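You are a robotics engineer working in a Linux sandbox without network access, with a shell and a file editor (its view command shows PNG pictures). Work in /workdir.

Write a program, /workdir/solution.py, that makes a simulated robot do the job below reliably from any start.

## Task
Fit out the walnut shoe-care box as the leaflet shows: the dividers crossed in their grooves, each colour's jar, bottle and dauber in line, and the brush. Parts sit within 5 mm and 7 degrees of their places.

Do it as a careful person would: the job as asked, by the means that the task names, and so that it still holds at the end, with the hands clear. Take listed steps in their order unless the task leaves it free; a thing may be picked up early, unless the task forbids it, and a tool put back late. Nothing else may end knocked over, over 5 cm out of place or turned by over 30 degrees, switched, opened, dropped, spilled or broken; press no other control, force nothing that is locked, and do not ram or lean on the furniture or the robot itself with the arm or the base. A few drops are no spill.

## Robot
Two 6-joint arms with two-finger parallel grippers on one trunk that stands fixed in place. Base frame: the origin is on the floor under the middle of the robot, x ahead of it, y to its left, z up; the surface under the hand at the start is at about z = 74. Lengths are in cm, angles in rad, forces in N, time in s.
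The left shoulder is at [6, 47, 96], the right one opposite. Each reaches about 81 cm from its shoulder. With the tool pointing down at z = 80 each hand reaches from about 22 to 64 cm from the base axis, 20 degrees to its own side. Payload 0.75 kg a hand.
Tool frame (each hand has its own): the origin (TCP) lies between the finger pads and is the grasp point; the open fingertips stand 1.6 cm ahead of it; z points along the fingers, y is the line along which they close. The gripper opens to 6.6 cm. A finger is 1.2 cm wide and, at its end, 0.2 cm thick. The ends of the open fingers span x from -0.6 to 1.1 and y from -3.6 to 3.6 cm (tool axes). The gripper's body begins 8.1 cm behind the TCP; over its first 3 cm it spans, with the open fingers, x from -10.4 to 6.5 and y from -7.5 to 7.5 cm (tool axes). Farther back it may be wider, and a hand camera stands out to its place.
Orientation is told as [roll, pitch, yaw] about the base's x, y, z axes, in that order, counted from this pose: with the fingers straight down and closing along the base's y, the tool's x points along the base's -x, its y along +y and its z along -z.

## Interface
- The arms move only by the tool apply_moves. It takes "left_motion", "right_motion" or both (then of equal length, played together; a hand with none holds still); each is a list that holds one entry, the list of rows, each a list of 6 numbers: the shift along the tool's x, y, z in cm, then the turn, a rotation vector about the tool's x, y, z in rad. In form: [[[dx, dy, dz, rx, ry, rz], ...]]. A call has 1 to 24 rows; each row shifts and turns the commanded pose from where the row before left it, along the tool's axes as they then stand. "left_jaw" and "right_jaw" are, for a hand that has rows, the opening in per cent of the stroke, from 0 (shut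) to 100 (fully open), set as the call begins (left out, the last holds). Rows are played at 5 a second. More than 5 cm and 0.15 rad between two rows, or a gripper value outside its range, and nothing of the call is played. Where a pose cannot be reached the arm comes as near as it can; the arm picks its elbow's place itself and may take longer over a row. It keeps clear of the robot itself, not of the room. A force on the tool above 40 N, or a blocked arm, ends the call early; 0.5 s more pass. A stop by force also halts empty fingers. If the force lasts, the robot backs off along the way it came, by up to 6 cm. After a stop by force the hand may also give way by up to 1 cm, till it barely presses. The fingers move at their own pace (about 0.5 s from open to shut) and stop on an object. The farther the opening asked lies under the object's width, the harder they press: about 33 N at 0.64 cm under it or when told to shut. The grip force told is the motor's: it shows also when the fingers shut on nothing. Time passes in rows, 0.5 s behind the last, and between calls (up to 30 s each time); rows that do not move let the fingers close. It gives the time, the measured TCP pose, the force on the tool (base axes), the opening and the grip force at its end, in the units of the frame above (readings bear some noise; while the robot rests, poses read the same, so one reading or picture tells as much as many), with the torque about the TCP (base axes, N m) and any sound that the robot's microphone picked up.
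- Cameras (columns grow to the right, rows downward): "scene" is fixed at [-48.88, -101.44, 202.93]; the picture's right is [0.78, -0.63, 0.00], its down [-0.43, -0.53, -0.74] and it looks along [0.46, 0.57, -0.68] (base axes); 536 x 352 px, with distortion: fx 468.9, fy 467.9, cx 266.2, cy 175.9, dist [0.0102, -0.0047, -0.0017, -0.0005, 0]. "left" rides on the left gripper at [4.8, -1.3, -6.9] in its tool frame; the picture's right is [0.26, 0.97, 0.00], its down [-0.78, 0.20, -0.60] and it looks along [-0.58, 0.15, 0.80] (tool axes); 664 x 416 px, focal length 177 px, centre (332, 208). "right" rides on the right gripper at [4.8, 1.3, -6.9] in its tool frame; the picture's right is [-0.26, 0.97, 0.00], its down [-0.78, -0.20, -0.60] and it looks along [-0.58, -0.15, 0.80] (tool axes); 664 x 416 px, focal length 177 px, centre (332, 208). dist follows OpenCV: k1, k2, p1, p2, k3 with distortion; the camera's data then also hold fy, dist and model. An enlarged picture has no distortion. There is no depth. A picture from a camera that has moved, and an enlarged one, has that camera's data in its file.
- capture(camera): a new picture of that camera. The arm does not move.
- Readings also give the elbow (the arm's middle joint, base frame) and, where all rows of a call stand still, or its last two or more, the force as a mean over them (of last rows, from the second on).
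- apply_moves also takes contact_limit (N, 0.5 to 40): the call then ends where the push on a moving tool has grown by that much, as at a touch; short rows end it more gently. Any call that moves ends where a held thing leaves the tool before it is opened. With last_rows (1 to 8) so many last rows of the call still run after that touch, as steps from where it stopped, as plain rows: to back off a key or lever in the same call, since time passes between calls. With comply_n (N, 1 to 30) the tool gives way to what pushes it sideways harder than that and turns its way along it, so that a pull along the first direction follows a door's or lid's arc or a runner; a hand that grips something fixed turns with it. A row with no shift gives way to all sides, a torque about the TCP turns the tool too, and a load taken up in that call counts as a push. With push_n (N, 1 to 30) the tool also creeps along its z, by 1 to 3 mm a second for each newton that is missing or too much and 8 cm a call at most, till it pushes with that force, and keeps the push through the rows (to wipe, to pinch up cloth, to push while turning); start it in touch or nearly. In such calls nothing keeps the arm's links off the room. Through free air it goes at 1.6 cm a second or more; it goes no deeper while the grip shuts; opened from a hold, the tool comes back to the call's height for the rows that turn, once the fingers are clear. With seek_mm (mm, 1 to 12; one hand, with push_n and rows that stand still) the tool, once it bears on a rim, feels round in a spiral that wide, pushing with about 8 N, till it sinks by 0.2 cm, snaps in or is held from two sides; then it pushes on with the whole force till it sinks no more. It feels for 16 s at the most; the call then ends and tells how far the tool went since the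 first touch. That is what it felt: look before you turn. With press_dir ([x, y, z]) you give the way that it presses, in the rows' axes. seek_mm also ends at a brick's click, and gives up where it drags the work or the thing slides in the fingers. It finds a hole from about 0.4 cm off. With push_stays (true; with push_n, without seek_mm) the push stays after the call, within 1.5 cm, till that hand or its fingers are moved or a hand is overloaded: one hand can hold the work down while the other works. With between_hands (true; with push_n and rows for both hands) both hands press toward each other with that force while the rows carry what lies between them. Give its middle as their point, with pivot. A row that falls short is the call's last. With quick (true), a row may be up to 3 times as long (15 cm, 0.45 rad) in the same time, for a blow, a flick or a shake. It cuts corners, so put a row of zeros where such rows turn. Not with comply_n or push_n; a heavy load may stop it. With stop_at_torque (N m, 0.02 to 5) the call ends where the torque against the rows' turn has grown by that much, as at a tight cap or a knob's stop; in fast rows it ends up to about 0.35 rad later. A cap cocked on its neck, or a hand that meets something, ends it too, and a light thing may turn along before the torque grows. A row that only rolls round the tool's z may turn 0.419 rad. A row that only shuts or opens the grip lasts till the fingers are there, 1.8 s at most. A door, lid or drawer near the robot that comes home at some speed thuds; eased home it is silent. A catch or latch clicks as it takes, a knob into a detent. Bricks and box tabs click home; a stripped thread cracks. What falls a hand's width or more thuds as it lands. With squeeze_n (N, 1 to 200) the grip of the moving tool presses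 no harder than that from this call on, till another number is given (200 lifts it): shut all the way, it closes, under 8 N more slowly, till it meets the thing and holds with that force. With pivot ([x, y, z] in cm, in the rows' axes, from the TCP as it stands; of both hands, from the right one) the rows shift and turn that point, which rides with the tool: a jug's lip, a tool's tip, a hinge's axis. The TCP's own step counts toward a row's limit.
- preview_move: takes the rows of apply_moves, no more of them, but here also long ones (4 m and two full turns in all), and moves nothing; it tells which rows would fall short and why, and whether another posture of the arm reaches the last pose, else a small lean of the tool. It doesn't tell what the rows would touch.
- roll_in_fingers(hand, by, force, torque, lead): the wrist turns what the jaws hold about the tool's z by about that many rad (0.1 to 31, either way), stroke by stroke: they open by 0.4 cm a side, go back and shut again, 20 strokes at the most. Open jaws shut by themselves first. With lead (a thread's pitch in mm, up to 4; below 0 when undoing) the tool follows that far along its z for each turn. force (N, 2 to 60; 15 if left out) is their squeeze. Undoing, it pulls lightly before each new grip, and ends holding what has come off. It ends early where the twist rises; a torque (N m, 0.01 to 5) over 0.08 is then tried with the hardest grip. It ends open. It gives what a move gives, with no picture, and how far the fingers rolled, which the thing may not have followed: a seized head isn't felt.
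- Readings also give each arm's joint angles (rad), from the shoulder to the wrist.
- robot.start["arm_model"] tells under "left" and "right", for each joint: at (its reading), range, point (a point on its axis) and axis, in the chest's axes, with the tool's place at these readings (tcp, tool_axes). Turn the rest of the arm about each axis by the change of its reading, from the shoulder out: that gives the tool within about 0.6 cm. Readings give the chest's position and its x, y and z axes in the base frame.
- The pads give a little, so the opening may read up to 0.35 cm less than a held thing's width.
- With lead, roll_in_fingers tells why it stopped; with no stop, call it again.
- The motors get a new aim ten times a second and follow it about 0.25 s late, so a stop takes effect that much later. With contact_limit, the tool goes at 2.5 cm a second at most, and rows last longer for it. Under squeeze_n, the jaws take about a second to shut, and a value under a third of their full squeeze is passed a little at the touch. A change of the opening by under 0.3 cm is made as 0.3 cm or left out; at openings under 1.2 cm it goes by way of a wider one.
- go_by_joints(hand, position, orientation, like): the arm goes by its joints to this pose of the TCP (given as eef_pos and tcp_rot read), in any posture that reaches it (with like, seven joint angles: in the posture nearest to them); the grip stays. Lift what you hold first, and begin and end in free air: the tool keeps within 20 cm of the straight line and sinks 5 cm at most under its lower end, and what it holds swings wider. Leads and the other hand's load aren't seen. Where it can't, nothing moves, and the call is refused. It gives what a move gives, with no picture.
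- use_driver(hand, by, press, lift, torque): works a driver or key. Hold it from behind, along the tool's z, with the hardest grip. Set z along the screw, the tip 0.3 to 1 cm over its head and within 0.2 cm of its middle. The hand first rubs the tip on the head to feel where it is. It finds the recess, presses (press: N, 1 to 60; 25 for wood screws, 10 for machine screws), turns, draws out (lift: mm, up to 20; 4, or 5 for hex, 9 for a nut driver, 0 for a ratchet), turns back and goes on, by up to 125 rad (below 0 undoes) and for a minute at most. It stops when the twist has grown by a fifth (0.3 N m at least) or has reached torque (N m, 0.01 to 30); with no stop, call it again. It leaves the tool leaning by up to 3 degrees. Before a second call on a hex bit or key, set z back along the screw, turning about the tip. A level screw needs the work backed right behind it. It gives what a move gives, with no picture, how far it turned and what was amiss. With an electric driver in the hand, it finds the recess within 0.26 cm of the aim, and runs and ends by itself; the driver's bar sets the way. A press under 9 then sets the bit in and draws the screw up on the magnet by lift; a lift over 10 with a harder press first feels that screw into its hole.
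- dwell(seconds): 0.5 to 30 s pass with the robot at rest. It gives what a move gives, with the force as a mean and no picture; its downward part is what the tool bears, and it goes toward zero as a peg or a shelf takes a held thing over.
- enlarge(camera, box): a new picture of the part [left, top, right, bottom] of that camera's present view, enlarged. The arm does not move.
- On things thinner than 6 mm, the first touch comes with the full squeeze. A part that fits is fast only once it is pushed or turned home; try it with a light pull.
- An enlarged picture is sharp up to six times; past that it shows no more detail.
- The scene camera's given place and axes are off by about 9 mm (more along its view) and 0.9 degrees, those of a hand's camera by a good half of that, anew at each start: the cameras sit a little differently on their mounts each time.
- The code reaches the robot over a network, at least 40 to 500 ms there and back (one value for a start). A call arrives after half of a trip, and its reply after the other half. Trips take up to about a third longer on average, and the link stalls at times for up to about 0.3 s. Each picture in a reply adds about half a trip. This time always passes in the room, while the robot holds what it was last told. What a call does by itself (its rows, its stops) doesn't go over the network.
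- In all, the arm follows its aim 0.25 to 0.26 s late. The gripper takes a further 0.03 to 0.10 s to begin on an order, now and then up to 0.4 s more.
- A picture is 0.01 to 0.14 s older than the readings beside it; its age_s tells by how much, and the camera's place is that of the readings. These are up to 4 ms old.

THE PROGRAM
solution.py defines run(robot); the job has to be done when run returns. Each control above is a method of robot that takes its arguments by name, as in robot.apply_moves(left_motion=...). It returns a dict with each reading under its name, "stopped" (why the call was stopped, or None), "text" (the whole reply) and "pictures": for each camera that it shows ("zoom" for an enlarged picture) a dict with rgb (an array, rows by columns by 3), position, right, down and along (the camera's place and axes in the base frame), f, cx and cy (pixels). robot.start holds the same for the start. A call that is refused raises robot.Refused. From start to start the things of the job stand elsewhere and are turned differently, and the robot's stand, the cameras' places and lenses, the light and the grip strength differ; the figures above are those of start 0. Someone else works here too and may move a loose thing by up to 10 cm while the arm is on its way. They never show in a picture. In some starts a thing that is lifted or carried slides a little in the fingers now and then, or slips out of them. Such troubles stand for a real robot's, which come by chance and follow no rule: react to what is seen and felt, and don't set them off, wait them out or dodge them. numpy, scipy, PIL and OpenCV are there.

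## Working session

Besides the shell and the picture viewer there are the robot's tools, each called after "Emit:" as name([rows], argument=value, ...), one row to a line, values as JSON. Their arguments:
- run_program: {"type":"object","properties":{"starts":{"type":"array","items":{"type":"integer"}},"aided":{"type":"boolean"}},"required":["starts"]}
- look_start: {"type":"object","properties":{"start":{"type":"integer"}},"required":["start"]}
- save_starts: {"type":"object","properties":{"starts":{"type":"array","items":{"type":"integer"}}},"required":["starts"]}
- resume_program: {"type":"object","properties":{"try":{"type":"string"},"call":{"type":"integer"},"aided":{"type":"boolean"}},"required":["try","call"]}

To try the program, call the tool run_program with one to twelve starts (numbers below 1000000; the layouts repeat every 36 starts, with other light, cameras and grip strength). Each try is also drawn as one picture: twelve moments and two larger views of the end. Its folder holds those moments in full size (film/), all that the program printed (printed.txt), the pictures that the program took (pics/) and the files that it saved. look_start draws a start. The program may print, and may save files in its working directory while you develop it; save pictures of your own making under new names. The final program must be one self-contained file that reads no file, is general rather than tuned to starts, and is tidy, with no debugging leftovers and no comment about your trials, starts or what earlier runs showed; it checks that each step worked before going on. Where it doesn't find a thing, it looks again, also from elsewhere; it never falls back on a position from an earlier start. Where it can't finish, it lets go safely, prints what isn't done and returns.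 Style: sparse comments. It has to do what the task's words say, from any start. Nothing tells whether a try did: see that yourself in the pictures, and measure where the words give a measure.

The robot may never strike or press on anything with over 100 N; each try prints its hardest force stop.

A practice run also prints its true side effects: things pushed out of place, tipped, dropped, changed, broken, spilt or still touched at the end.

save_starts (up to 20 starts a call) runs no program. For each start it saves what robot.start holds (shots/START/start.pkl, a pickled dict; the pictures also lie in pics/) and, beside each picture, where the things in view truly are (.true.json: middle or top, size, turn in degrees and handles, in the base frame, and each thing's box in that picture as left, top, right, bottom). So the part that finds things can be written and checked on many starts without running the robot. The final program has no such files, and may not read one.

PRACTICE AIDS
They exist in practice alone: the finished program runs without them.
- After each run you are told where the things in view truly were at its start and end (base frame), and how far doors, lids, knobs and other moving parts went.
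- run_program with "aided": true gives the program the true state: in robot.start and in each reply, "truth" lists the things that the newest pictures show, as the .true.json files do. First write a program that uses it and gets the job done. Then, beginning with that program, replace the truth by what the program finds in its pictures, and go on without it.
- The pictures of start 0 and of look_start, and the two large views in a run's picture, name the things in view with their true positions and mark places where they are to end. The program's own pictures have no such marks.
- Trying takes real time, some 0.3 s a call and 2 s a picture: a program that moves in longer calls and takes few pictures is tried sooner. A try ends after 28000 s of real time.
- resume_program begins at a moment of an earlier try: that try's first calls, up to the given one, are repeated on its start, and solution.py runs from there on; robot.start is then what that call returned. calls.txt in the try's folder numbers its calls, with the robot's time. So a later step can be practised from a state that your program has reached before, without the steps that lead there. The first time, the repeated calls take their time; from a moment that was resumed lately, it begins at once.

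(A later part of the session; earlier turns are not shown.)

View /workdir/view/a.png

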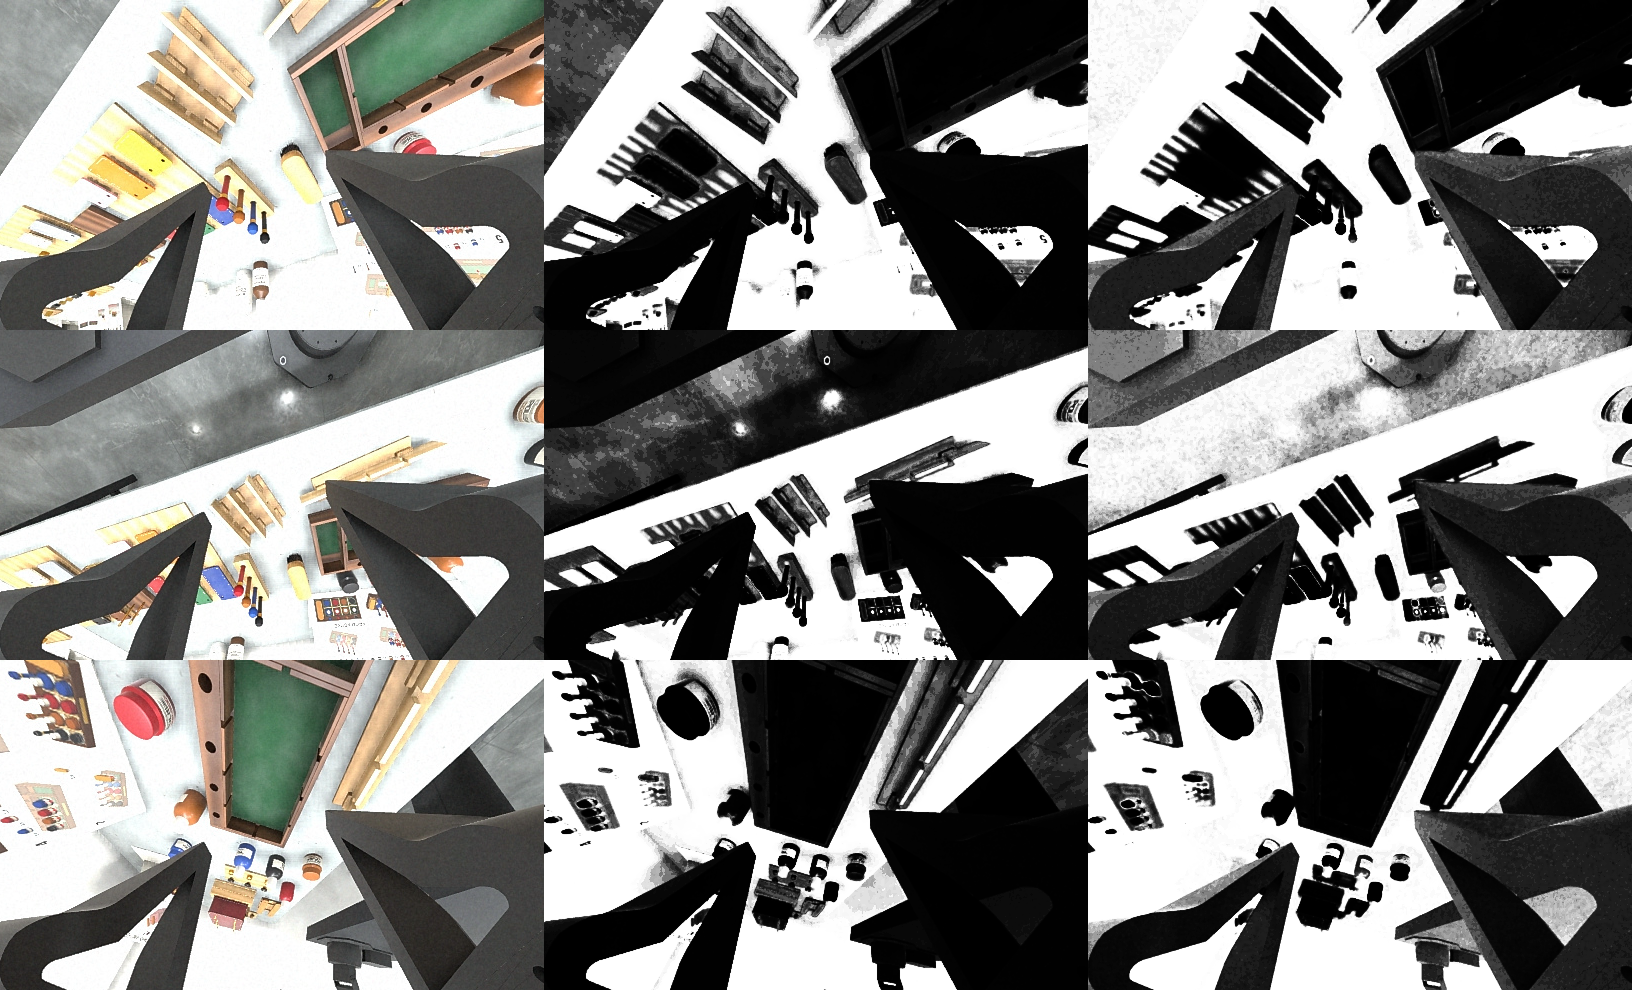

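```bash
cd /workdir && wc -l src/*.py && cat src/c_vision.py
```

```text
   107 src/a_geometry.py
   260 src/b_shapes.py
   236 src/c_vision.py
   265 src/d_arm.py
   320 src/e_world.py
   340 src/f_bench.py
   255 src/g_plan.py
   369 src/h_job.py
  2152 total


# ---------------------------------------------------------------- pictures and fitting

TABLE_COLOUR = np.array([135.0, 145.0, 152.0])
# Shades of each material beside a table of the colour above, the first two as lit from the top, and the leeway of their hue.
SHADES = {
    "walnut": ([(116, 94, 85), (90, 72, 64), (60, 46, 38), (37, 29, 21), (27, 20, 12)], 0.075),
    "felt": ([(45, 71, 56), (36, 58, 45), (24, 42, 31)], 0.08),
    "pine": ([(235, 219, 185), (195, 177, 143), (132, 113, 85), (100, 82, 57), (78, 61, 39)], 0.055),
    "beech": ([(217, 175, 117), (184, 145, 94), (129, 98, 60), (85, 62, 36)], 0.055),
    "red": ([(157, 64, 72), (142, 47, 55), (110, 35, 40), (78, 20, 22), (80, 38, 33), (58, 28, 30)], 0.1),
    "brown": ([(154, 107, 81), (140, 89, 57), (112, 70, 42), (78, 48, 26), (55, 40, 30)], 0.07),
    "blue": ([(72, 96, 170), (53, 77, 149), (38, 57, 112), (24, 37, 74), (42, 44, 62)], 0.09),
    "black": ([(68, 72, 78), (51, 52, 56), (30, 31, 32), (15, 13, 12), (38, 33, 26)], 0.06),
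    "dark": ([(48, 48, 50), (30, 31, 32), (15, 13, 12), (41, 33, 22), (56, 47, 35)], 0.07),
    "brass": ([(210, 190, 110), (164, 139, 68), (120, 92, 34), (99, 68, 19)], 0.09),
    "white": ([(241, 252, 261), (210, 222, 230), (155, 158, 161), (120, 121, 121)], 0.045),
    "label": ([(160, 160, 157), (126, 125, 121), (98, 96, 92)], 0.03),
    "table": ([(140, 150, 157), (118, 127, 133), (92, 98, 102)], 0.04),
    "finger": ([(38, 39, 41), (20, 21, 22), (8, 8, 8)], 0.12),
}


def hue_space(rgb):
    c = np.log(np.asarray(rgb, np.float32) + 20)
    return np.stack([c[..., 0] - c[..., 1], c[..., 2] - c[..., 1], c.mean(-1)], -1)


HUE_LOW, HUE_STEP, HUE_BINS = np.float32([-0.9, -0.9, 3.0]), np.float32([0.0125, 0.0125, 0.07]), (170, 140, 42)


@functools.lru_cache(100)
def shade_table(shades, widths):
    axes = np.ix_(*[low + step * np.arange(n) for low, step, n in zip(HUE_LOW, HUE_STEP, HUE_BINS)])
    distances = (sum(np.float32((axis - s) / w) ** 2 for axis, s, w in zip(axes, shade, widths)) for shade in hue_space(shades))
    return np.uint8(255.5 / (1 + (functools.reduce(np.minimum, distances) / 4) ** 2)).ravel()


def palette(material, ceiling):
    """How much each bin of the hue space looks like a material, from 0 to 255, to a camera that clips at the ceiling."""
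    shades, leeway = SHADES[material.split()[0]]
    shades, range_ = (shades[:2], 0.16) if material.endswith(" top") else (shades, 0.22)
    clipped = [tuple(np.minimum(bright, ceiling)) for bright in np.outer((0.9, 1, 1.12), shades[0]) if (bright > ceiling).any()]
    return shade_table(tuple(shades + clipped), (leeway, leeway, range_))


def sample(image, uv):
    uv = np.ascontiguousarray(uv, np.float32)
    flat = uv.reshape(-1, 2)
    padded = np.zeros((-(-len(flat) // 512) * 512, 2), np.float32)
    padded[:len(flat)] = flat
    out = cv2.remap(image, padded.reshape(-1, 512, 2), None, cv2.INTER_LINEAR, borderMode=cv2.BORDER_CONSTANT)
    return out.reshape(-1, *image.shape[2:])[:len(flat)].reshape(uv.shape[:-1] + image.shape[2:])


class View:
    """A picture with the camera's pose and the parts that the fingers leave free."""

    def __init__(self, picture, camera, covers=()):
        self.camera, self.f = camera, picture["f"]
        self.centre = np.array([picture["cx"], picture["cy"]]) - 0.5
        rgb = picture["rgb"][:int(self.centre[1] + 0.85 * self.f) + 3]
        self.rgb, self.ceiling = cv2.GaussianBlur(rgb.astype(np.float32), (0, 0), 0.6), np.full(3, 255.0)
        self.free = np.zeros(rgb.shape[:2], np.uint8)
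        self.free[3:-3, 3:-3] = 255
        for points in covers:
            local = self.local(points)
            local[:, 2] = np.maximum(local[:, 2], 0.3)
            hull = cv2.convexHull((self.centre + self.f * local[:, :2] / local[:, 2:]).astype(np.int32))
            cv2.fillConvexPoly(self.free, hull, 0)

    def balance(self, table):
        self.rgb *= np.float32(TABLE_COLOUR / table)
        self.ceiling *= TABLE_COLOUR / table

    @property
    def eye(self):
        return self.camera[:3, 3]

    def local(self, X):
        return (X - self.eye) @ self.camera[:3, :3]

    def project(self, X):
        c = self.local(X)
        return np.where(c[..., 2:] > 0.5, self.centre + self.f * c[..., :2] / np.maximum(c[..., 2:], 0.5), -1e4)

    def sees(self, X):
        return sample(self.free, self.project(X)) > 252

    def rays(self, step=1):
        v, u = np.indices(self.free.shape, np.float32)[:, ::step, ::step]
        return unit(np.stack([u - self.centre[0], v - self.centre[1], np.full_like(u, self.f)], -1)) @ self.camera[:3, :3].T

    def table_colour(self, cast, leeway):
        """The commonest greyish colour where the picture shows the work area."""
        rays = self.rays(3)
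        X = self.eye + rays * (TABLE - self.eye[2]) / np.minimum(rays[..., 2:], -1e-3)
        pixels = cv2.blur(self.rgb, (3, 3))[::3, ::3][(self.free[::3, ::3] > 0) & (np.abs(X[..., :2] - (43, 0)) < (23, 52)).all(-1)] / cast
        d = hue_space(pixels) - hue_space(TABLE_COLOUR)
        fair = (np.abs(d[:, :2]).max(1) < leeway) & (np.abs(d[:, 2]) < 0.65)
        if fair.sum() < 300:
            return None
        pixels, d = pixels[fair], d[fair] / (0.025, 0.025, 0.15)
        seeds = d[::max(1, len(d) // 150)]
        weights = np.exp(-0.5 * ((d[None, ::4] - seeds[:, None]) ** 2).sum(-1))
        best = weights[weights.sum(1).argmax()]
        return best @ pixels[::4] / best.sum()

    def bins(self):
        bins = np.rint((hue_space(self.rgb) - HUE_LOW) / HUE_STEP).astype(np.int32)
        return np.ravel_multi_index(np.moveaxis(bins, -1, 0), HUE_BINS, mode="clip").astype(np.int32)

    def likeness(self, material):
        if material.endswith(" labelled"):
            return np.maximum(self.likeness(material.split()[0]), self.likeness("label"))
        peak = self.ceiling.max()
        return palette(material, np.rint(self.ceiling / peak * 100) / 100 * round(peak, -1)).take(self.bins)


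class Edges:
    """The model's edges in one view, with the picture's evidence along each edge point's normal."""

    def __init__(self, view, shape, T, freedom, reach, blockers, most):
        E = shape.edges(carry(inv(T), view.eye), T[2, :3])
        X = carry(T, E[:, :3])
        keep = view.sees(X)
        for other, where in blockers:
            back = inv(where)
            keep &= ~other.hides(carry(back, X), carry(back, view.eye), -0.02)
        keep = np.flatnonzero(keep)
        keep = keep[np.linspace(0, len(keep) - 1, min(most, len(keep))).astype(int)]
        E, X = E[keep], X[keep]
        self.count = len(X)
        if not self.count:
            return
        uv = view.project(X)
        along = unit(view.project(X + 0.01 * E[:, 3:6] @ T[:3, :3].T) - uv)
        normal = along[:, ::-1] * (1, -1)
        inward = view.project(X + 0.01 * E[:, 6:9] @ T[:3, :3].T) - uv
        normal *= np.where((normal * inward).sum(1) > 0, -1, 1)[:, None]
        moved = view.project(X[:, None] + 0.01 * freedom.flow(X))
        self.slope = ((moved - uv[:, None]) * normal[:, None]).sum(-1) / 0.01
        self.pixel = view.local(X)[:, 2] / view.f
        self.runs = E[:, 3:5] ** 2
        half = int(np.clip(reach * np.percentile(np.linalg.norm(self.slope, axis=1), 90), 4, 90)) + 3
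        self.offsets = np.arange(-half, half + 1.0)
        line = uv[:, None] + normal[:, None] * self.offsets[:, None]
        profile = sum(sample(view.rgb, line + along[:, None] * k) for k in (-1.2, 0, 1.2)) / 3
        step = np.linalg.norm(np.roll(profile, -1, 1) - np.roll(profile, 1, 1), axis=2)
        before, after = np.roll(step, 1, 1), np.roll(step, -1, 1)
        peak = (step > before) & (step >= after) & (np.roll(sample(view.free, line), -1, 1) > 252)
        peak[:, :2] = peak[:, -2:] = False
        self.exact = self.offsets + 0.5 * (before - after) / np.minimum(before - 2 * step + after, -1e-6) * peak
        contrast = (step / (profile.mean(2) + 35)) ** 2
        inside = np.zeros_like(step)
        for m in np.unique(E[:, 9]).astype(int):
            rows = E[:, 9] == m
            inside[rows] = sample(view.likeness(MATERIALS[m]), line[rows]) / 255
        inner, outer = np.maximum(np.roll(inside, 1, 1), np.roll(inside, 2, 1)), np.roll(inside, -2, 1)
        self.weight = peak * contrast / (contrast + 0.015) * inner * (1 - 0.3 * outer)

    def votes(self, blur):
        spread = np.exp(-0.5 * (np.arange(-int(3 * blur) - 1, int(3 * blur) + 2) / blur) ** 2)
        return np.minimum(cv2.filter2D(self.weight.astype(np.float32), -1, spread[None], borderType=cv2.BORDER_CONSTANT),
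                          cv2.dilate(self.weight.astype(np.float32), np.ones((1, 2 * int(2 * blur) + 3))))

    def match(self, a, width):
        d = self.exact - (self.slope @ a)[:, None]
        fit = self.weight * np.exp(-0.5 * (d / width) ** 2)
        k = np.arange(self.count), fit.argmax(1)
        return d[k], fit[k]


class Fit:
    """The score is the share of the edges that were found; weakest is that of those along x or those along y."""

    def __init__(self, motion, information, matches=np.zeros(0), runs=np.zeros((0, 2))):
        self.motion, self.information, self.count = motion, information, len(matches)
        self.score = matches.sum() / max(self.count, 1)
        self.weakest = ((matches @ runs + 10 * self.score) / (runs.sum(0) + 10)).min()


def search(sets, size, samples=1500):
    """Coarse alignment: a shrinking cloud of trial motions votes on the edge evidence."""
    cloud = RNG.normal(size=(samples, size)) * 1.1
    total = sum(e.count for e in sets)
    for _ in range(7):
        spread = np.linalg.cholesky(np.cov(cloud.T).reshape(size, size) + 1e-8 * np.eye(size))
        score = -0.004 * (cloud ** 2).sum(1)
        for e in sets:
            blur = max(0.9, 0.22 * np.median(np.linalg.norm(e.slope @ spread, axis=1)))
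            at = np.clip(np.rint(cloud @ e.slope.T - e.offsets[0]).astype(int), 0, len(e.offsets) - 1)
            score += e.votes(blur)[np.arange(e.count), at].sum(1) / total
        elite = cloud[np.argsort(-score)[:samples // 25]]
        jitter = np.linalg.cholesky(np.cov(elite.T).reshape(size, size) + 1e-8 * np.eye(size))
        cloud = elite[RNG.integers(len(elite), size=samples)] + 0.5 * RNG.normal(size=(samples, size)) @ jitter.T
        cloud[0] = elite[0]
    return cloud[0]


def fit(sights, freedom, blockers=(), coarse=True):
    """Moves the shapes in sights, a list of (view, shape, pose), as one body onto the pictures' edges."""
    size = freedom.basis.shape[1]
    a = np.zeros(size)

    def gather(reach, most):
        D = freedom.motion(a)
        here = Freedom(carry(D, freedom.centre), freedom.basis)
        sets = [Edges(view, shape, D @ T, here, reach, blockers, most) for view, shape, T in sights]
        return [e for e in sets if e.count]

    for reach in ((3.0, 1.0) if coarse else ()):
        sets = gather(reach, max(60, 260 // len(sights)))
        if sum(e.count for e in sets) < 8:
            return Fit(np.eye(4), np.eye(size))
        for e in sets:
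            e.slope *= reach / 3
        a = a + search(sets, size) * reach / 3
    for widths in ((2.5, 2.0, 1.5, 1.5), (1.5, 1.2, 1.0, 1.0)):
        sets = gather(0.3, 900)
        if sum(e.count for e in sets) < 8:
            return Fit(np.eye(4), np.eye(size))
        step = np.zeros(size)
        for width in widths:
            H, g, matches = np.eye(size), -(a + step), []
            for e in sets:
                d, w = e.match(step, width * np.maximum(1, 0.035 / e.pixel)[:, None])
                matches.append(w)
                w = w / (1.0 + (0.05 / e.pixel) ** 2)
                H += e.slope.T @ (e.slope * w[:, None])
                g += e.slope.T @ (w * d)
            step = step + np.linalg.solve(H, g)
        a = a + step
    return Fit(freedom.motion(a), H, np.concatenate(matches), np.concatenate([e.runs for e in sets]))
```

```bash
cd /workdir && cat src/a_geometry.py src/b_shapes.py
```

```text
"""Fits out the shoe-care box: dividers, jars, bottles, daubers, brush. Lengths in cm."""
import collections
import functools
import itertools
import math

import cv2
import numpy as np
from scipy.spatial.transform import Rotation

TABLE = 74.0
UP = np.array([0.0, 0.0, 1.0])
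DOWN_TOOL = np.diag([-1.0, 1.0, -1.0])
HANDS = ("left", "right")
RNG = np.random.default_rng(0)


# ---------------------------------------------------------------- geometry

def unit(v):
    v = np.asarray(v, float)
    return v / np.maximum(np.linalg.norm(v, axis=-1, keepdims=True), 1e-12)


def turn(w):
    return Rotation.from_rotvec(w).as_matrix()


def turn_of(R):
    return Rotation.from_matrix(R).as_rotvec()


def pose(p=(0, 0, 0), R=None):
    T = np.eye(4)
    T[:3, 3] = p
    if R is not None:
        T[:3, :3] = R
    return T


def planar(x, y, z, yaw):
    return pose((x, y, z), turn([0, 0, yaw]))


def inv(T):
    out = np.zeros_like(T)
    Rt = np.swapaxes(T[..., :3, :3], -1, -2)
    out[..., :3, :3] = Rt
    out[..., :3, 3] = -(Rt @ T[..., :3, 3:])[..., 0]
    out[..., 3, 3] = 1
    return out


def carry(T, X):
    return np.asarray(X, float) @ np.swapaxes(T[..., :3, :3], -1, -2) + (T[..., None, :3, 3] if T.ndim > 2 else T[:3, 3])


def shifted(T, d):
    out = T.copy()
    out[..., :3, 3] += d
    return out


def backed(T, d):
    return T @ pose((0, 0, -d))


def about(point, w, shift=(0, 0, 0)):
    R = turn(w)
    return pose(np.asarray(point) - R @ point + shift, R)


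def gap(A, B):
    """Shift and turn, in base axes, that lead from pose A to pose B."""
    return np.r_[B[:3, 3] - A[:3, 3], turn_of(B[:3, :3] @ A[:3, :3].T)]


def between(A, B, t):
    d = gap(A, B) * t
    return pose(A[:3, 3] + d[:3], turn(d[3:]) @ A[:3, :3])


def heading(v):
    return math.atan2(v[1], v[0])


def tool_pose(p, azimuth, lean=0.0, roll=0.0):
    return pose(p, turn([0, 0, azimuth]) @ turn([0, -lean, 0]) @ DOWN_TOOL @ turn([0, 0, roll]))


class Freedom:
    """Small motions about a centre that a pose is unsure by: shift and turn, one standard deviation a column."""

    def __init__(self, centre, basis):
        self.centre, self.basis = np.asarray(centre, float), basis

    def motion(self, a):
        d = self.basis @ a
        return about(self.centre, d[3:], d[:3])

    def flow(self, X):
        return np.cross(self.basis[3:].T[None], (X - self.centre)[:, None]) + self.basis[:3].T[None]


def loose(centre, shifts, turns, axes=np.eye(3)):
    sizes = np.r_[np.broadcast_to(shifts, 3), np.broadcast_to(turns, 3)]
    return Freedom(centre, (np.kron(np.eye(2), axes) * sizes)[:, sizes > 0])


# ---------------------------------------------------------------- shapes

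COLOURS = ("black", "brown", "red", "blue")
MATERIALS = ("walnut", "felt", "pine", "beech", "white", "finger") + COLOURS + tuple(c + " labelled" for c in COLOURS)


class Shape:
    """Sampled edges for the fitting, and blocks and cylinders for hiding and for clearance."""

    def __init__(self):
        self.rows, self.cones = [], []
        self.blocks, self.cylinders = [], []
        self.table = None

    def bounds(self):
        solids = self.blocks + [((-r, -r, z0), (r, r, z1)) for r, z0, z1 in self.cylinders]
        return np.array([np.min(solids, (0, 1)), np.max(solids, (0, 1))])

    def centre(self):
        return self.bounds.mean(0)

    def extent(self):
        return self.bounds[1] - self.centre

    def edge(self, P, Q, na, nb, material, step=0.35, concave=False):
        P, Q, na, nb = np.array(P, float), np.array(Q, float), unit(na), unit(nb)
        n = max(1, round(np.linalg.norm(Q - P) / step))
        sign = 1 if concave else -1
        sa, sb = sign * unit(nb - na * (na @ nb)), sign * unit(na - nb * (na @ nb))
        for t in (np.arange(n) + 0.5) / n:
            self.rows.append(np.r_[P + t * (Q - P), na, nb, sa, sb, MATERIALS.index(material)])

    def rim(self, outline, level, normal, material, axes=np.eye(3), step=0.35):
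        """Edges between a flat face and its walls; the solid lies left of the outline."""
        for P, Q in zip(outline, outline[1:] + outline[:1]):
            out = np.array([Q[1] - P[1], P[0] - Q[0], 0])
            self.edge(axes @ (*P, level), axes @ (*Q, level), axes @ (0, 0, normal), axes @ out, material, step)

    def corners(self, outline, lo, hi, material, axes=np.eye(3), step=0.35):
        for O, P, Q in zip(outline[-1:] + outline[:-1], outline, outline[1:] + outline[:1]):
            na, nb = np.array([P[1] - O[1], O[0] - P[0], 0]), np.array([Q[1] - P[1], P[0] - Q[0], 0])
            if np.cross(na, nb)[2] > 0:
                self.edge(axes @ (*P, lo), axes @ (*P, hi), axes @ na, axes @ nb, material, step)

    def lathe(self, profile, materials):
        """A turned body from (radius, height) points, listed from the foot to the top."""
        flat = [unit([z1 - z0, r0 - r1]) for (r0, z0), (r1, z1) in zip(profile, profile[1:])]
        for i, material in enumerate(materials):
            (r0, z0), (r1, z1) = profile[i:i + 2]
            if material is None:
                continue
            if abs(z1 - z0) > 0.25:
                self.cones.append((r0, z0, r1, z1, MATERIALS.index(material)))
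            if i and flat[i - 1][0] * flat[i][1] - flat[i - 1][1] * flat[i][0] > 0.1:
                for a in np.linspace(0, 2 * np.pi, int(12 + 14 * r0), endpoint=False):
                    e = np.array([math.cos(a), math.sin(a), 0])
                    na, nb = (e * n[0] + UP * n[1] for n in flat[i - 1:i + 1])
                    self.edge(e * r0 + UP * z0, e * r0 + UP * z0, na, nb, material)

    def edges(self, eye, up):
        """Points, tangents, inward directions and materials of the edges that show from the eye."""
        if self.table is None:
            self.table = np.array(self.rows)
        X, na, nb, sa, sb = (self.table[:, i:i + 3] for i in range(0, 15, 3))
        sight = unit(eye - X)
        fa, fb = (na * sight).sum(1) > 0.02, (nb * sight).sum(1) > 0.02
        lit = (na - nb) @ up
        use_a = fa & (~fb | (lit > 0.55))
        use_b = fb & (~fa | (lit < -0.55))
        keep = use_a | use_b
        inward = np.where(use_a[:, None], sa, sb)
        parts = [np.c_[X, unit(np.cross(na, nb)), inward, self.table[:, 15]][keep]]
        reach, facing = max(math.hypot(eye[0], eye[1]), 1e-6), heading(eye)
        for r0, z0, r1, z1, material in self.cones:
            slope = (r1 - r0) / (z1 - z0)
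            cos = (r0 + slope * (eye[2] - z0)) / reach
            if abs(cos) >= 1:
                continue
            n = max(2, round((z1 - z0) / 0.25))
            z = z0 + (z1 - z0) * (np.arange(n) + 0.5) / n
            for a in (facing + math.acos(cos), facing - math.acos(cos)):
                e = np.array([math.cos(a), math.sin(a), 0])
                rest = np.tile(np.r_[unit(e * slope + UP), -e, material], (n, 1))
                parts.append(np.c_[np.outer(r0 + slope * (z - z0), e) + np.outer(z, UP), rest])
        E = np.concatenate(parts)
        return E[~self.hides(E[:, :3], eye, -0.03)]

    def hides(self, X, eye, grow=0.0):
        d = eye - X
        d = np.where(np.abs(d) < 1e-9, 1e-9, d)
        hidden = np.zeros(len(X), bool)
        for lo, hi in self.blocks:
            t0, t1 = (np.subtract(lo, grow) - X) / d, (np.add(hi, grow) - X) / d
            near, far = np.minimum(t0, t1).max(1), np.maximum(t0, t1).min(1)
            hidden |= (near < far) & (far > 0) & (near < 1)
        for r, z0, z1 in self.cylinders:
            a, b = (d[:, :2] ** 2).sum(1), (d[:, :2] * X[:, :2]).sum(1)
            root = np.sqrt(np.maximum(b * b - a * ((X[:, :2] ** 2).sum(1) - (r + grow) ** 2), 0))
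            t0, t1 = (z0 - grow - X[:, 2]) / d[:, 2], (z1 + grow - X[:, 2]) / d[:, 2]
            near = np.maximum((-b - root) / a, np.minimum(t0, t1))
            far = np.minimum((-b + root) / a, np.maximum(t0, t1))
            hidden |= (near < far) & (far > 0) & (near < 1)
        return hidden

    def distance(self, X):
        best = np.full(X.shape[:-1], 99.0)
        for lo, hi in self.blocks:
            d = np.maximum(np.subtract(lo, X), X - hi)
            best = np.minimum(best, np.linalg.norm(np.maximum(d, 0), axis=-1) + np.minimum(d.max(-1), 0))
        if self.cylinders:
            radius = np.hypot(X[..., 0], X[..., 1])
            for r, z0, z1 in self.cylinders:
                a, b = radius - r, np.maximum(z0 - X[..., 2], X[..., 2] - z1)
                best = np.minimum(best, np.hypot(np.maximum(a, 0), np.maximum(b, 0)) + np.minimum(np.maximum(a, b), 0))
        return best


def rectangle(x0, x1, y0, y1):
    return [(x0, y0), (x1, y0), (x1, y1), (x0, y1)]


# The box's frame: x towards the rail with the holes, y away from the brush bay, z from the table.
RIM, FLOOR = 4.4, 1.0
COLUMNS = (11.45, 5.65, -0.15, -5.95)
GROOVES = (8.55, 2.75, -3.05)
CROSS = (-1.1, 2.75)
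JAR_ROW, BOTTLE_ROW, HOLE_ROW, BAY = -4.0, 1.8, 6.2, -11.85


def box_shape():
    s = Shape()
    outer, bay = rectangle(-7.6, 7.6, -15.05, 15.05), rectangle(-7.0, 7.0, -14.25, -9.45)
    g, x = 0.36, CROSS[0]
    well = [(-6.6, -8.55), (x - g, -8.55), (x - g, -8.95), (x + g, -8.95), (x + g, -8.55), (4.4, -8.55)]
    for y in GROOVES[::-1]:
        well += [(4.4, y - g), (4.8, y - g), (4.8, y + g), (4.4, y + g)]
    well += [(4.4, 14.05), (x + g, 14.05), (x + g, 14.45), (x - g, 14.45), (x - g, 14.05), (-6.6, 14.05)]
    for y in GROOVES:
        well += [(-6.6, y + g), (-7.0, y + g), (-7.0, y - g), (-6.6, y - g)]
    holes = [[(HOLE_ROW + 0.66 * math.cos(a), y - 0.66 * math.sin(a)) for a in np.arange(16) * np.pi / 8] for y in COLUMNS]
    for outline in [outer, well[::-1], bay[::-1]] + holes:
        s.rim(outline, RIM, 1, "walnut", step=0.3)
    s.corners(outer, 1.0, RIM, "walnut")
    for outline in (rectangle(-6.6, 4.4, -8.55, 14.05), rectangle(-7.0, 4.4, -14.25, -9.45)):
        for P, Q in zip(outline, outline[1:] + outline[:1]):
            s.edge((*P, 1.06), (*Q, 1.06), UP, (P[1] - Q[1], Q[0] - P[0], 0), "felt", 0.4, concave=True)
    s.blocks = [((-7.6, -15.05, 0), (7.6, 15.05, FLOOR)), ((-7.6, -15.05, 0), (7.6, -14.25, RIM)),
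                ((-7.6, -15.05, 0), (-7.0, 15.05, RIM)), ((7.0, -15.05, 0), (7.6, 15.05, RIM)),
                ((-7.0, 14.45, 0), (7.0, 15.05, RIM)), ((-7.0, -9.45, 0), (7.0, -8.95, RIM)),
                ((4.8, -9.0, 0), (7.0, 14.5, RIM))]
    for y in COLUMNS:
        s.blocks += [((-7.0, y - 2.54, 0), (-6.6, y + 2.54, RIM)), ((4.4, y - 2.54, 0), (4.8, y + 2.54, RIM))]
    for x in (JAR_ROW, BOTTLE_ROW):
        s.blocks += [((x - 2.54, 14.05, 0), (x + 2.54, 14.45, RIM)), ((x - 2.54, -8.95, 0), (x + 2.54, -8.55, RIM))]
    return s


def divider_shape(long):
    s = Shape()
    half = 11.65 if long else 5.85
    outline = [(-half, 0)]
    if not long:
        outline += [(-0.36, 0), (-0.36, 1.75), (0.36, 1.75), (0.36, 0)]
    outline += [(half, 0), (half, 3.4)]
    if long:
        for x in (5.8, 0, -5.8):
            outline += [(x + 0.36, 3.4), (x + 0.36, 1.65), (x - 0.36, 1.65), (x - 0.36, 3.4)]
    outline += [(-half, 3.4)]
    axes = np.array([[1.0, 0, 0], [0, 0, -1], [0, 1, 0]])
    s.rim(outline, 0.3, 1, "pine", axes, 0.25)
    s.rim(outline, -0.3, -1, "pine", axes, 0.25)
    s.corners(outline, -0.3, 0.3, "pine", axes, 0.1)
    if long:
        s.blocks = [((-half, -0.3, 0), (half, 0.3, 1.65))]
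        s.blocks += [((a, -0.3, 0), (b, 0.3, 3.4)) for a, b in ((-half, -6.16), (-5.44, -0.36), (0.36, 5.44), (6.16, half))]
    else:
        s.blocks = [((-half, -0.3, 1.75), (half, 0.3, 3.4)), ((-half, -0.3, 0), (-0.36, 0.3, 3.4)), ((0.36, -0.3, 0), (half, 0.3, 3.4))]
    return s


def jar_shape(colour):
    s = Shape()
    s.lathe([(0, 0), (2.1, 0), (2.3, 0.25), (2.3, 3.35), (2.05, 3.7), (2.05, 5.3), (0, 5.3)],
            [colour + " labelled"] * 3 + [colour] * 3)
    s.cylinders = [(2.28, 0.2, 3.35), (2.04, 0, 5.3)]
    return s


def bottle_shape(colour):
    s = Shape()
    s.lathe([(0, 0), (2.05, 0), (2.25, 0.25), (2.25, 5.0), (1.75, 5.85), (1.15, 6.35), (1.15, 8.4), (0, 8.4)],
            [colour + " labelled"] * 3 + [colour] * 2 + ["white"] * 2)
    s.cylinders = [(2.23, 0.2, 5.0), (1.73, 0, 5.85), (1.14, 0, 8.4)]
    return s


def dauber_shape(colour):
    s = Shape()
    s.lathe([(0, 0), (0.55, 0), (0.55, 7.3), (0.62, 8.1), (1.08, 8.9), (1.08, 9.7), (0.7, 10.4), (0, 10.4)],
            [colour, colour, None, colour, colour, colour, colour])
    s.cylinders = [(0.54, 0, 10.4), (1.06, 8.9, 9.7), (0.69, 8.3, 10.4)]
    return s


def brush_shape():
    s = Shape()
    outline = [(cx + 1.4 * math.cos(a), cy + 1.4 * math.sin(a))
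               for k, (cx, cy) in enumerate(((5.0, 0.55), (-5.0, 0.55), (-5.0, -0.55), (5.0, -0.55)))
               for a in (k + np.arange(4) / 3) * np.pi / 2]
    s.rim(outline, 4.9, 1, "beech")
    s.rim(outline, 3.1, -1, "beech")
    s.corners(outline, 3.1, 4.9, "beech")
    s.blocks = [((-5.0, -1.94, 3.1), (5.0, 1.94, 4.9)), ((-6.38, -0.55, 3.1), (6.38, 0.55, 4.9)), ((-5.9, -1.5, 0), (5.9, 1.5, 4.9))]
    return s


# The fingers' middle lies beside the TCP by PAD along the tool's x; their ends are TIP ahead of it.
PAD, TIP = 0.25, 1.6


def finger_shape(side, opening):
    s = Shape()
    ring = [[np.array([PAD + x, side * (opening / 2 + y), TIP - d]) for x, y in
             ((0.5 + 0.227 * d, 0.02 + 0.088 * d), (0.5 + 0.227 * d, 0.1 + 0.389 * d),
              (-0.5 - 0.326 * d, 0.1 + 0.389 * d), (-0.5 - 0.326 * d, 0.02 + 0.088 * d))] for d in (0, 3)]
    normals = [unit(side * np.cross(ring[1][i] - ring[0][i], ring[0][(i + 1) % 4] - ring[0][i])) for i in range(4)]
    for i in range(4):
        s.edge(ring[0][i], ring[1][i], normals[i - 1], normals[i], "finger", 0.15)
        s.edge(ring[0][i], ring[0][(i + 1) % 4], normals[i], UP, "finger", 0.06)
    return s


def finger_hull(side, opening):
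    points = [(PAD + sx * w, side * (opening / 2 + y), z) for sx in (-1, 1)
              for w, ys, z in ((0.6, (-0.07, 0.2), TIP + 0.08), (2.3, (0.3, 2.75), -3.5), (2.5, (0.3, 3.3), -5.0)) for y in ys]
    return np.array(points + [(1.0, side * (opening / 2 + 9), -6.0), (-3.0, side * (opening / 2 + 0.3), -8.0)])


def gripper_shape():
    s = Shape()
    s.blocks = [((-10.4, -7.5, -28), (6.8, 7.5, -6)), ((-2.3, -5, -6), (2.6, 5, -2)), ((-1.4, -2.8, -2), (1.7, 2.8, TIP))]
    return s


def gripper_balls(side, opening):
    """Rows of x, y, z and radius in the tool's frame."""
    balls = [(4.9, -1.3 * side, -7.9, 1.9), (3.5, -1.0 * side, -10.0, 1.6), (-5, 0, -10.8, 2.8), (-8, 0, -10.8, 2.8),
             (0, 0, -9.6, 2.6), (0, 0, -14, 4), (0, 0, -19, 4), (-5, 0, -15, 3)]
    for sign in (1, -1):
        balls += [(0, sign * (opening / 2 + 2.6), -6, 2.3), (0, sign * 5.2, -9.6, 2.6)]
        for d in (0.05, 0.8, 1.7, 2.8, 4.0, 5.2):
            r = 0.05 + 0.15 * d
            for x in np.linspace(r - 0.5 - 0.326 * d, 0.5 + 0.227 * d - r, 2 if d < 1 else 3):
                balls.append((PAD + x, sign * (opening / 2 + 0.06 + 0.239 * d), TIP - d, r))
    return np.array(balls)
```

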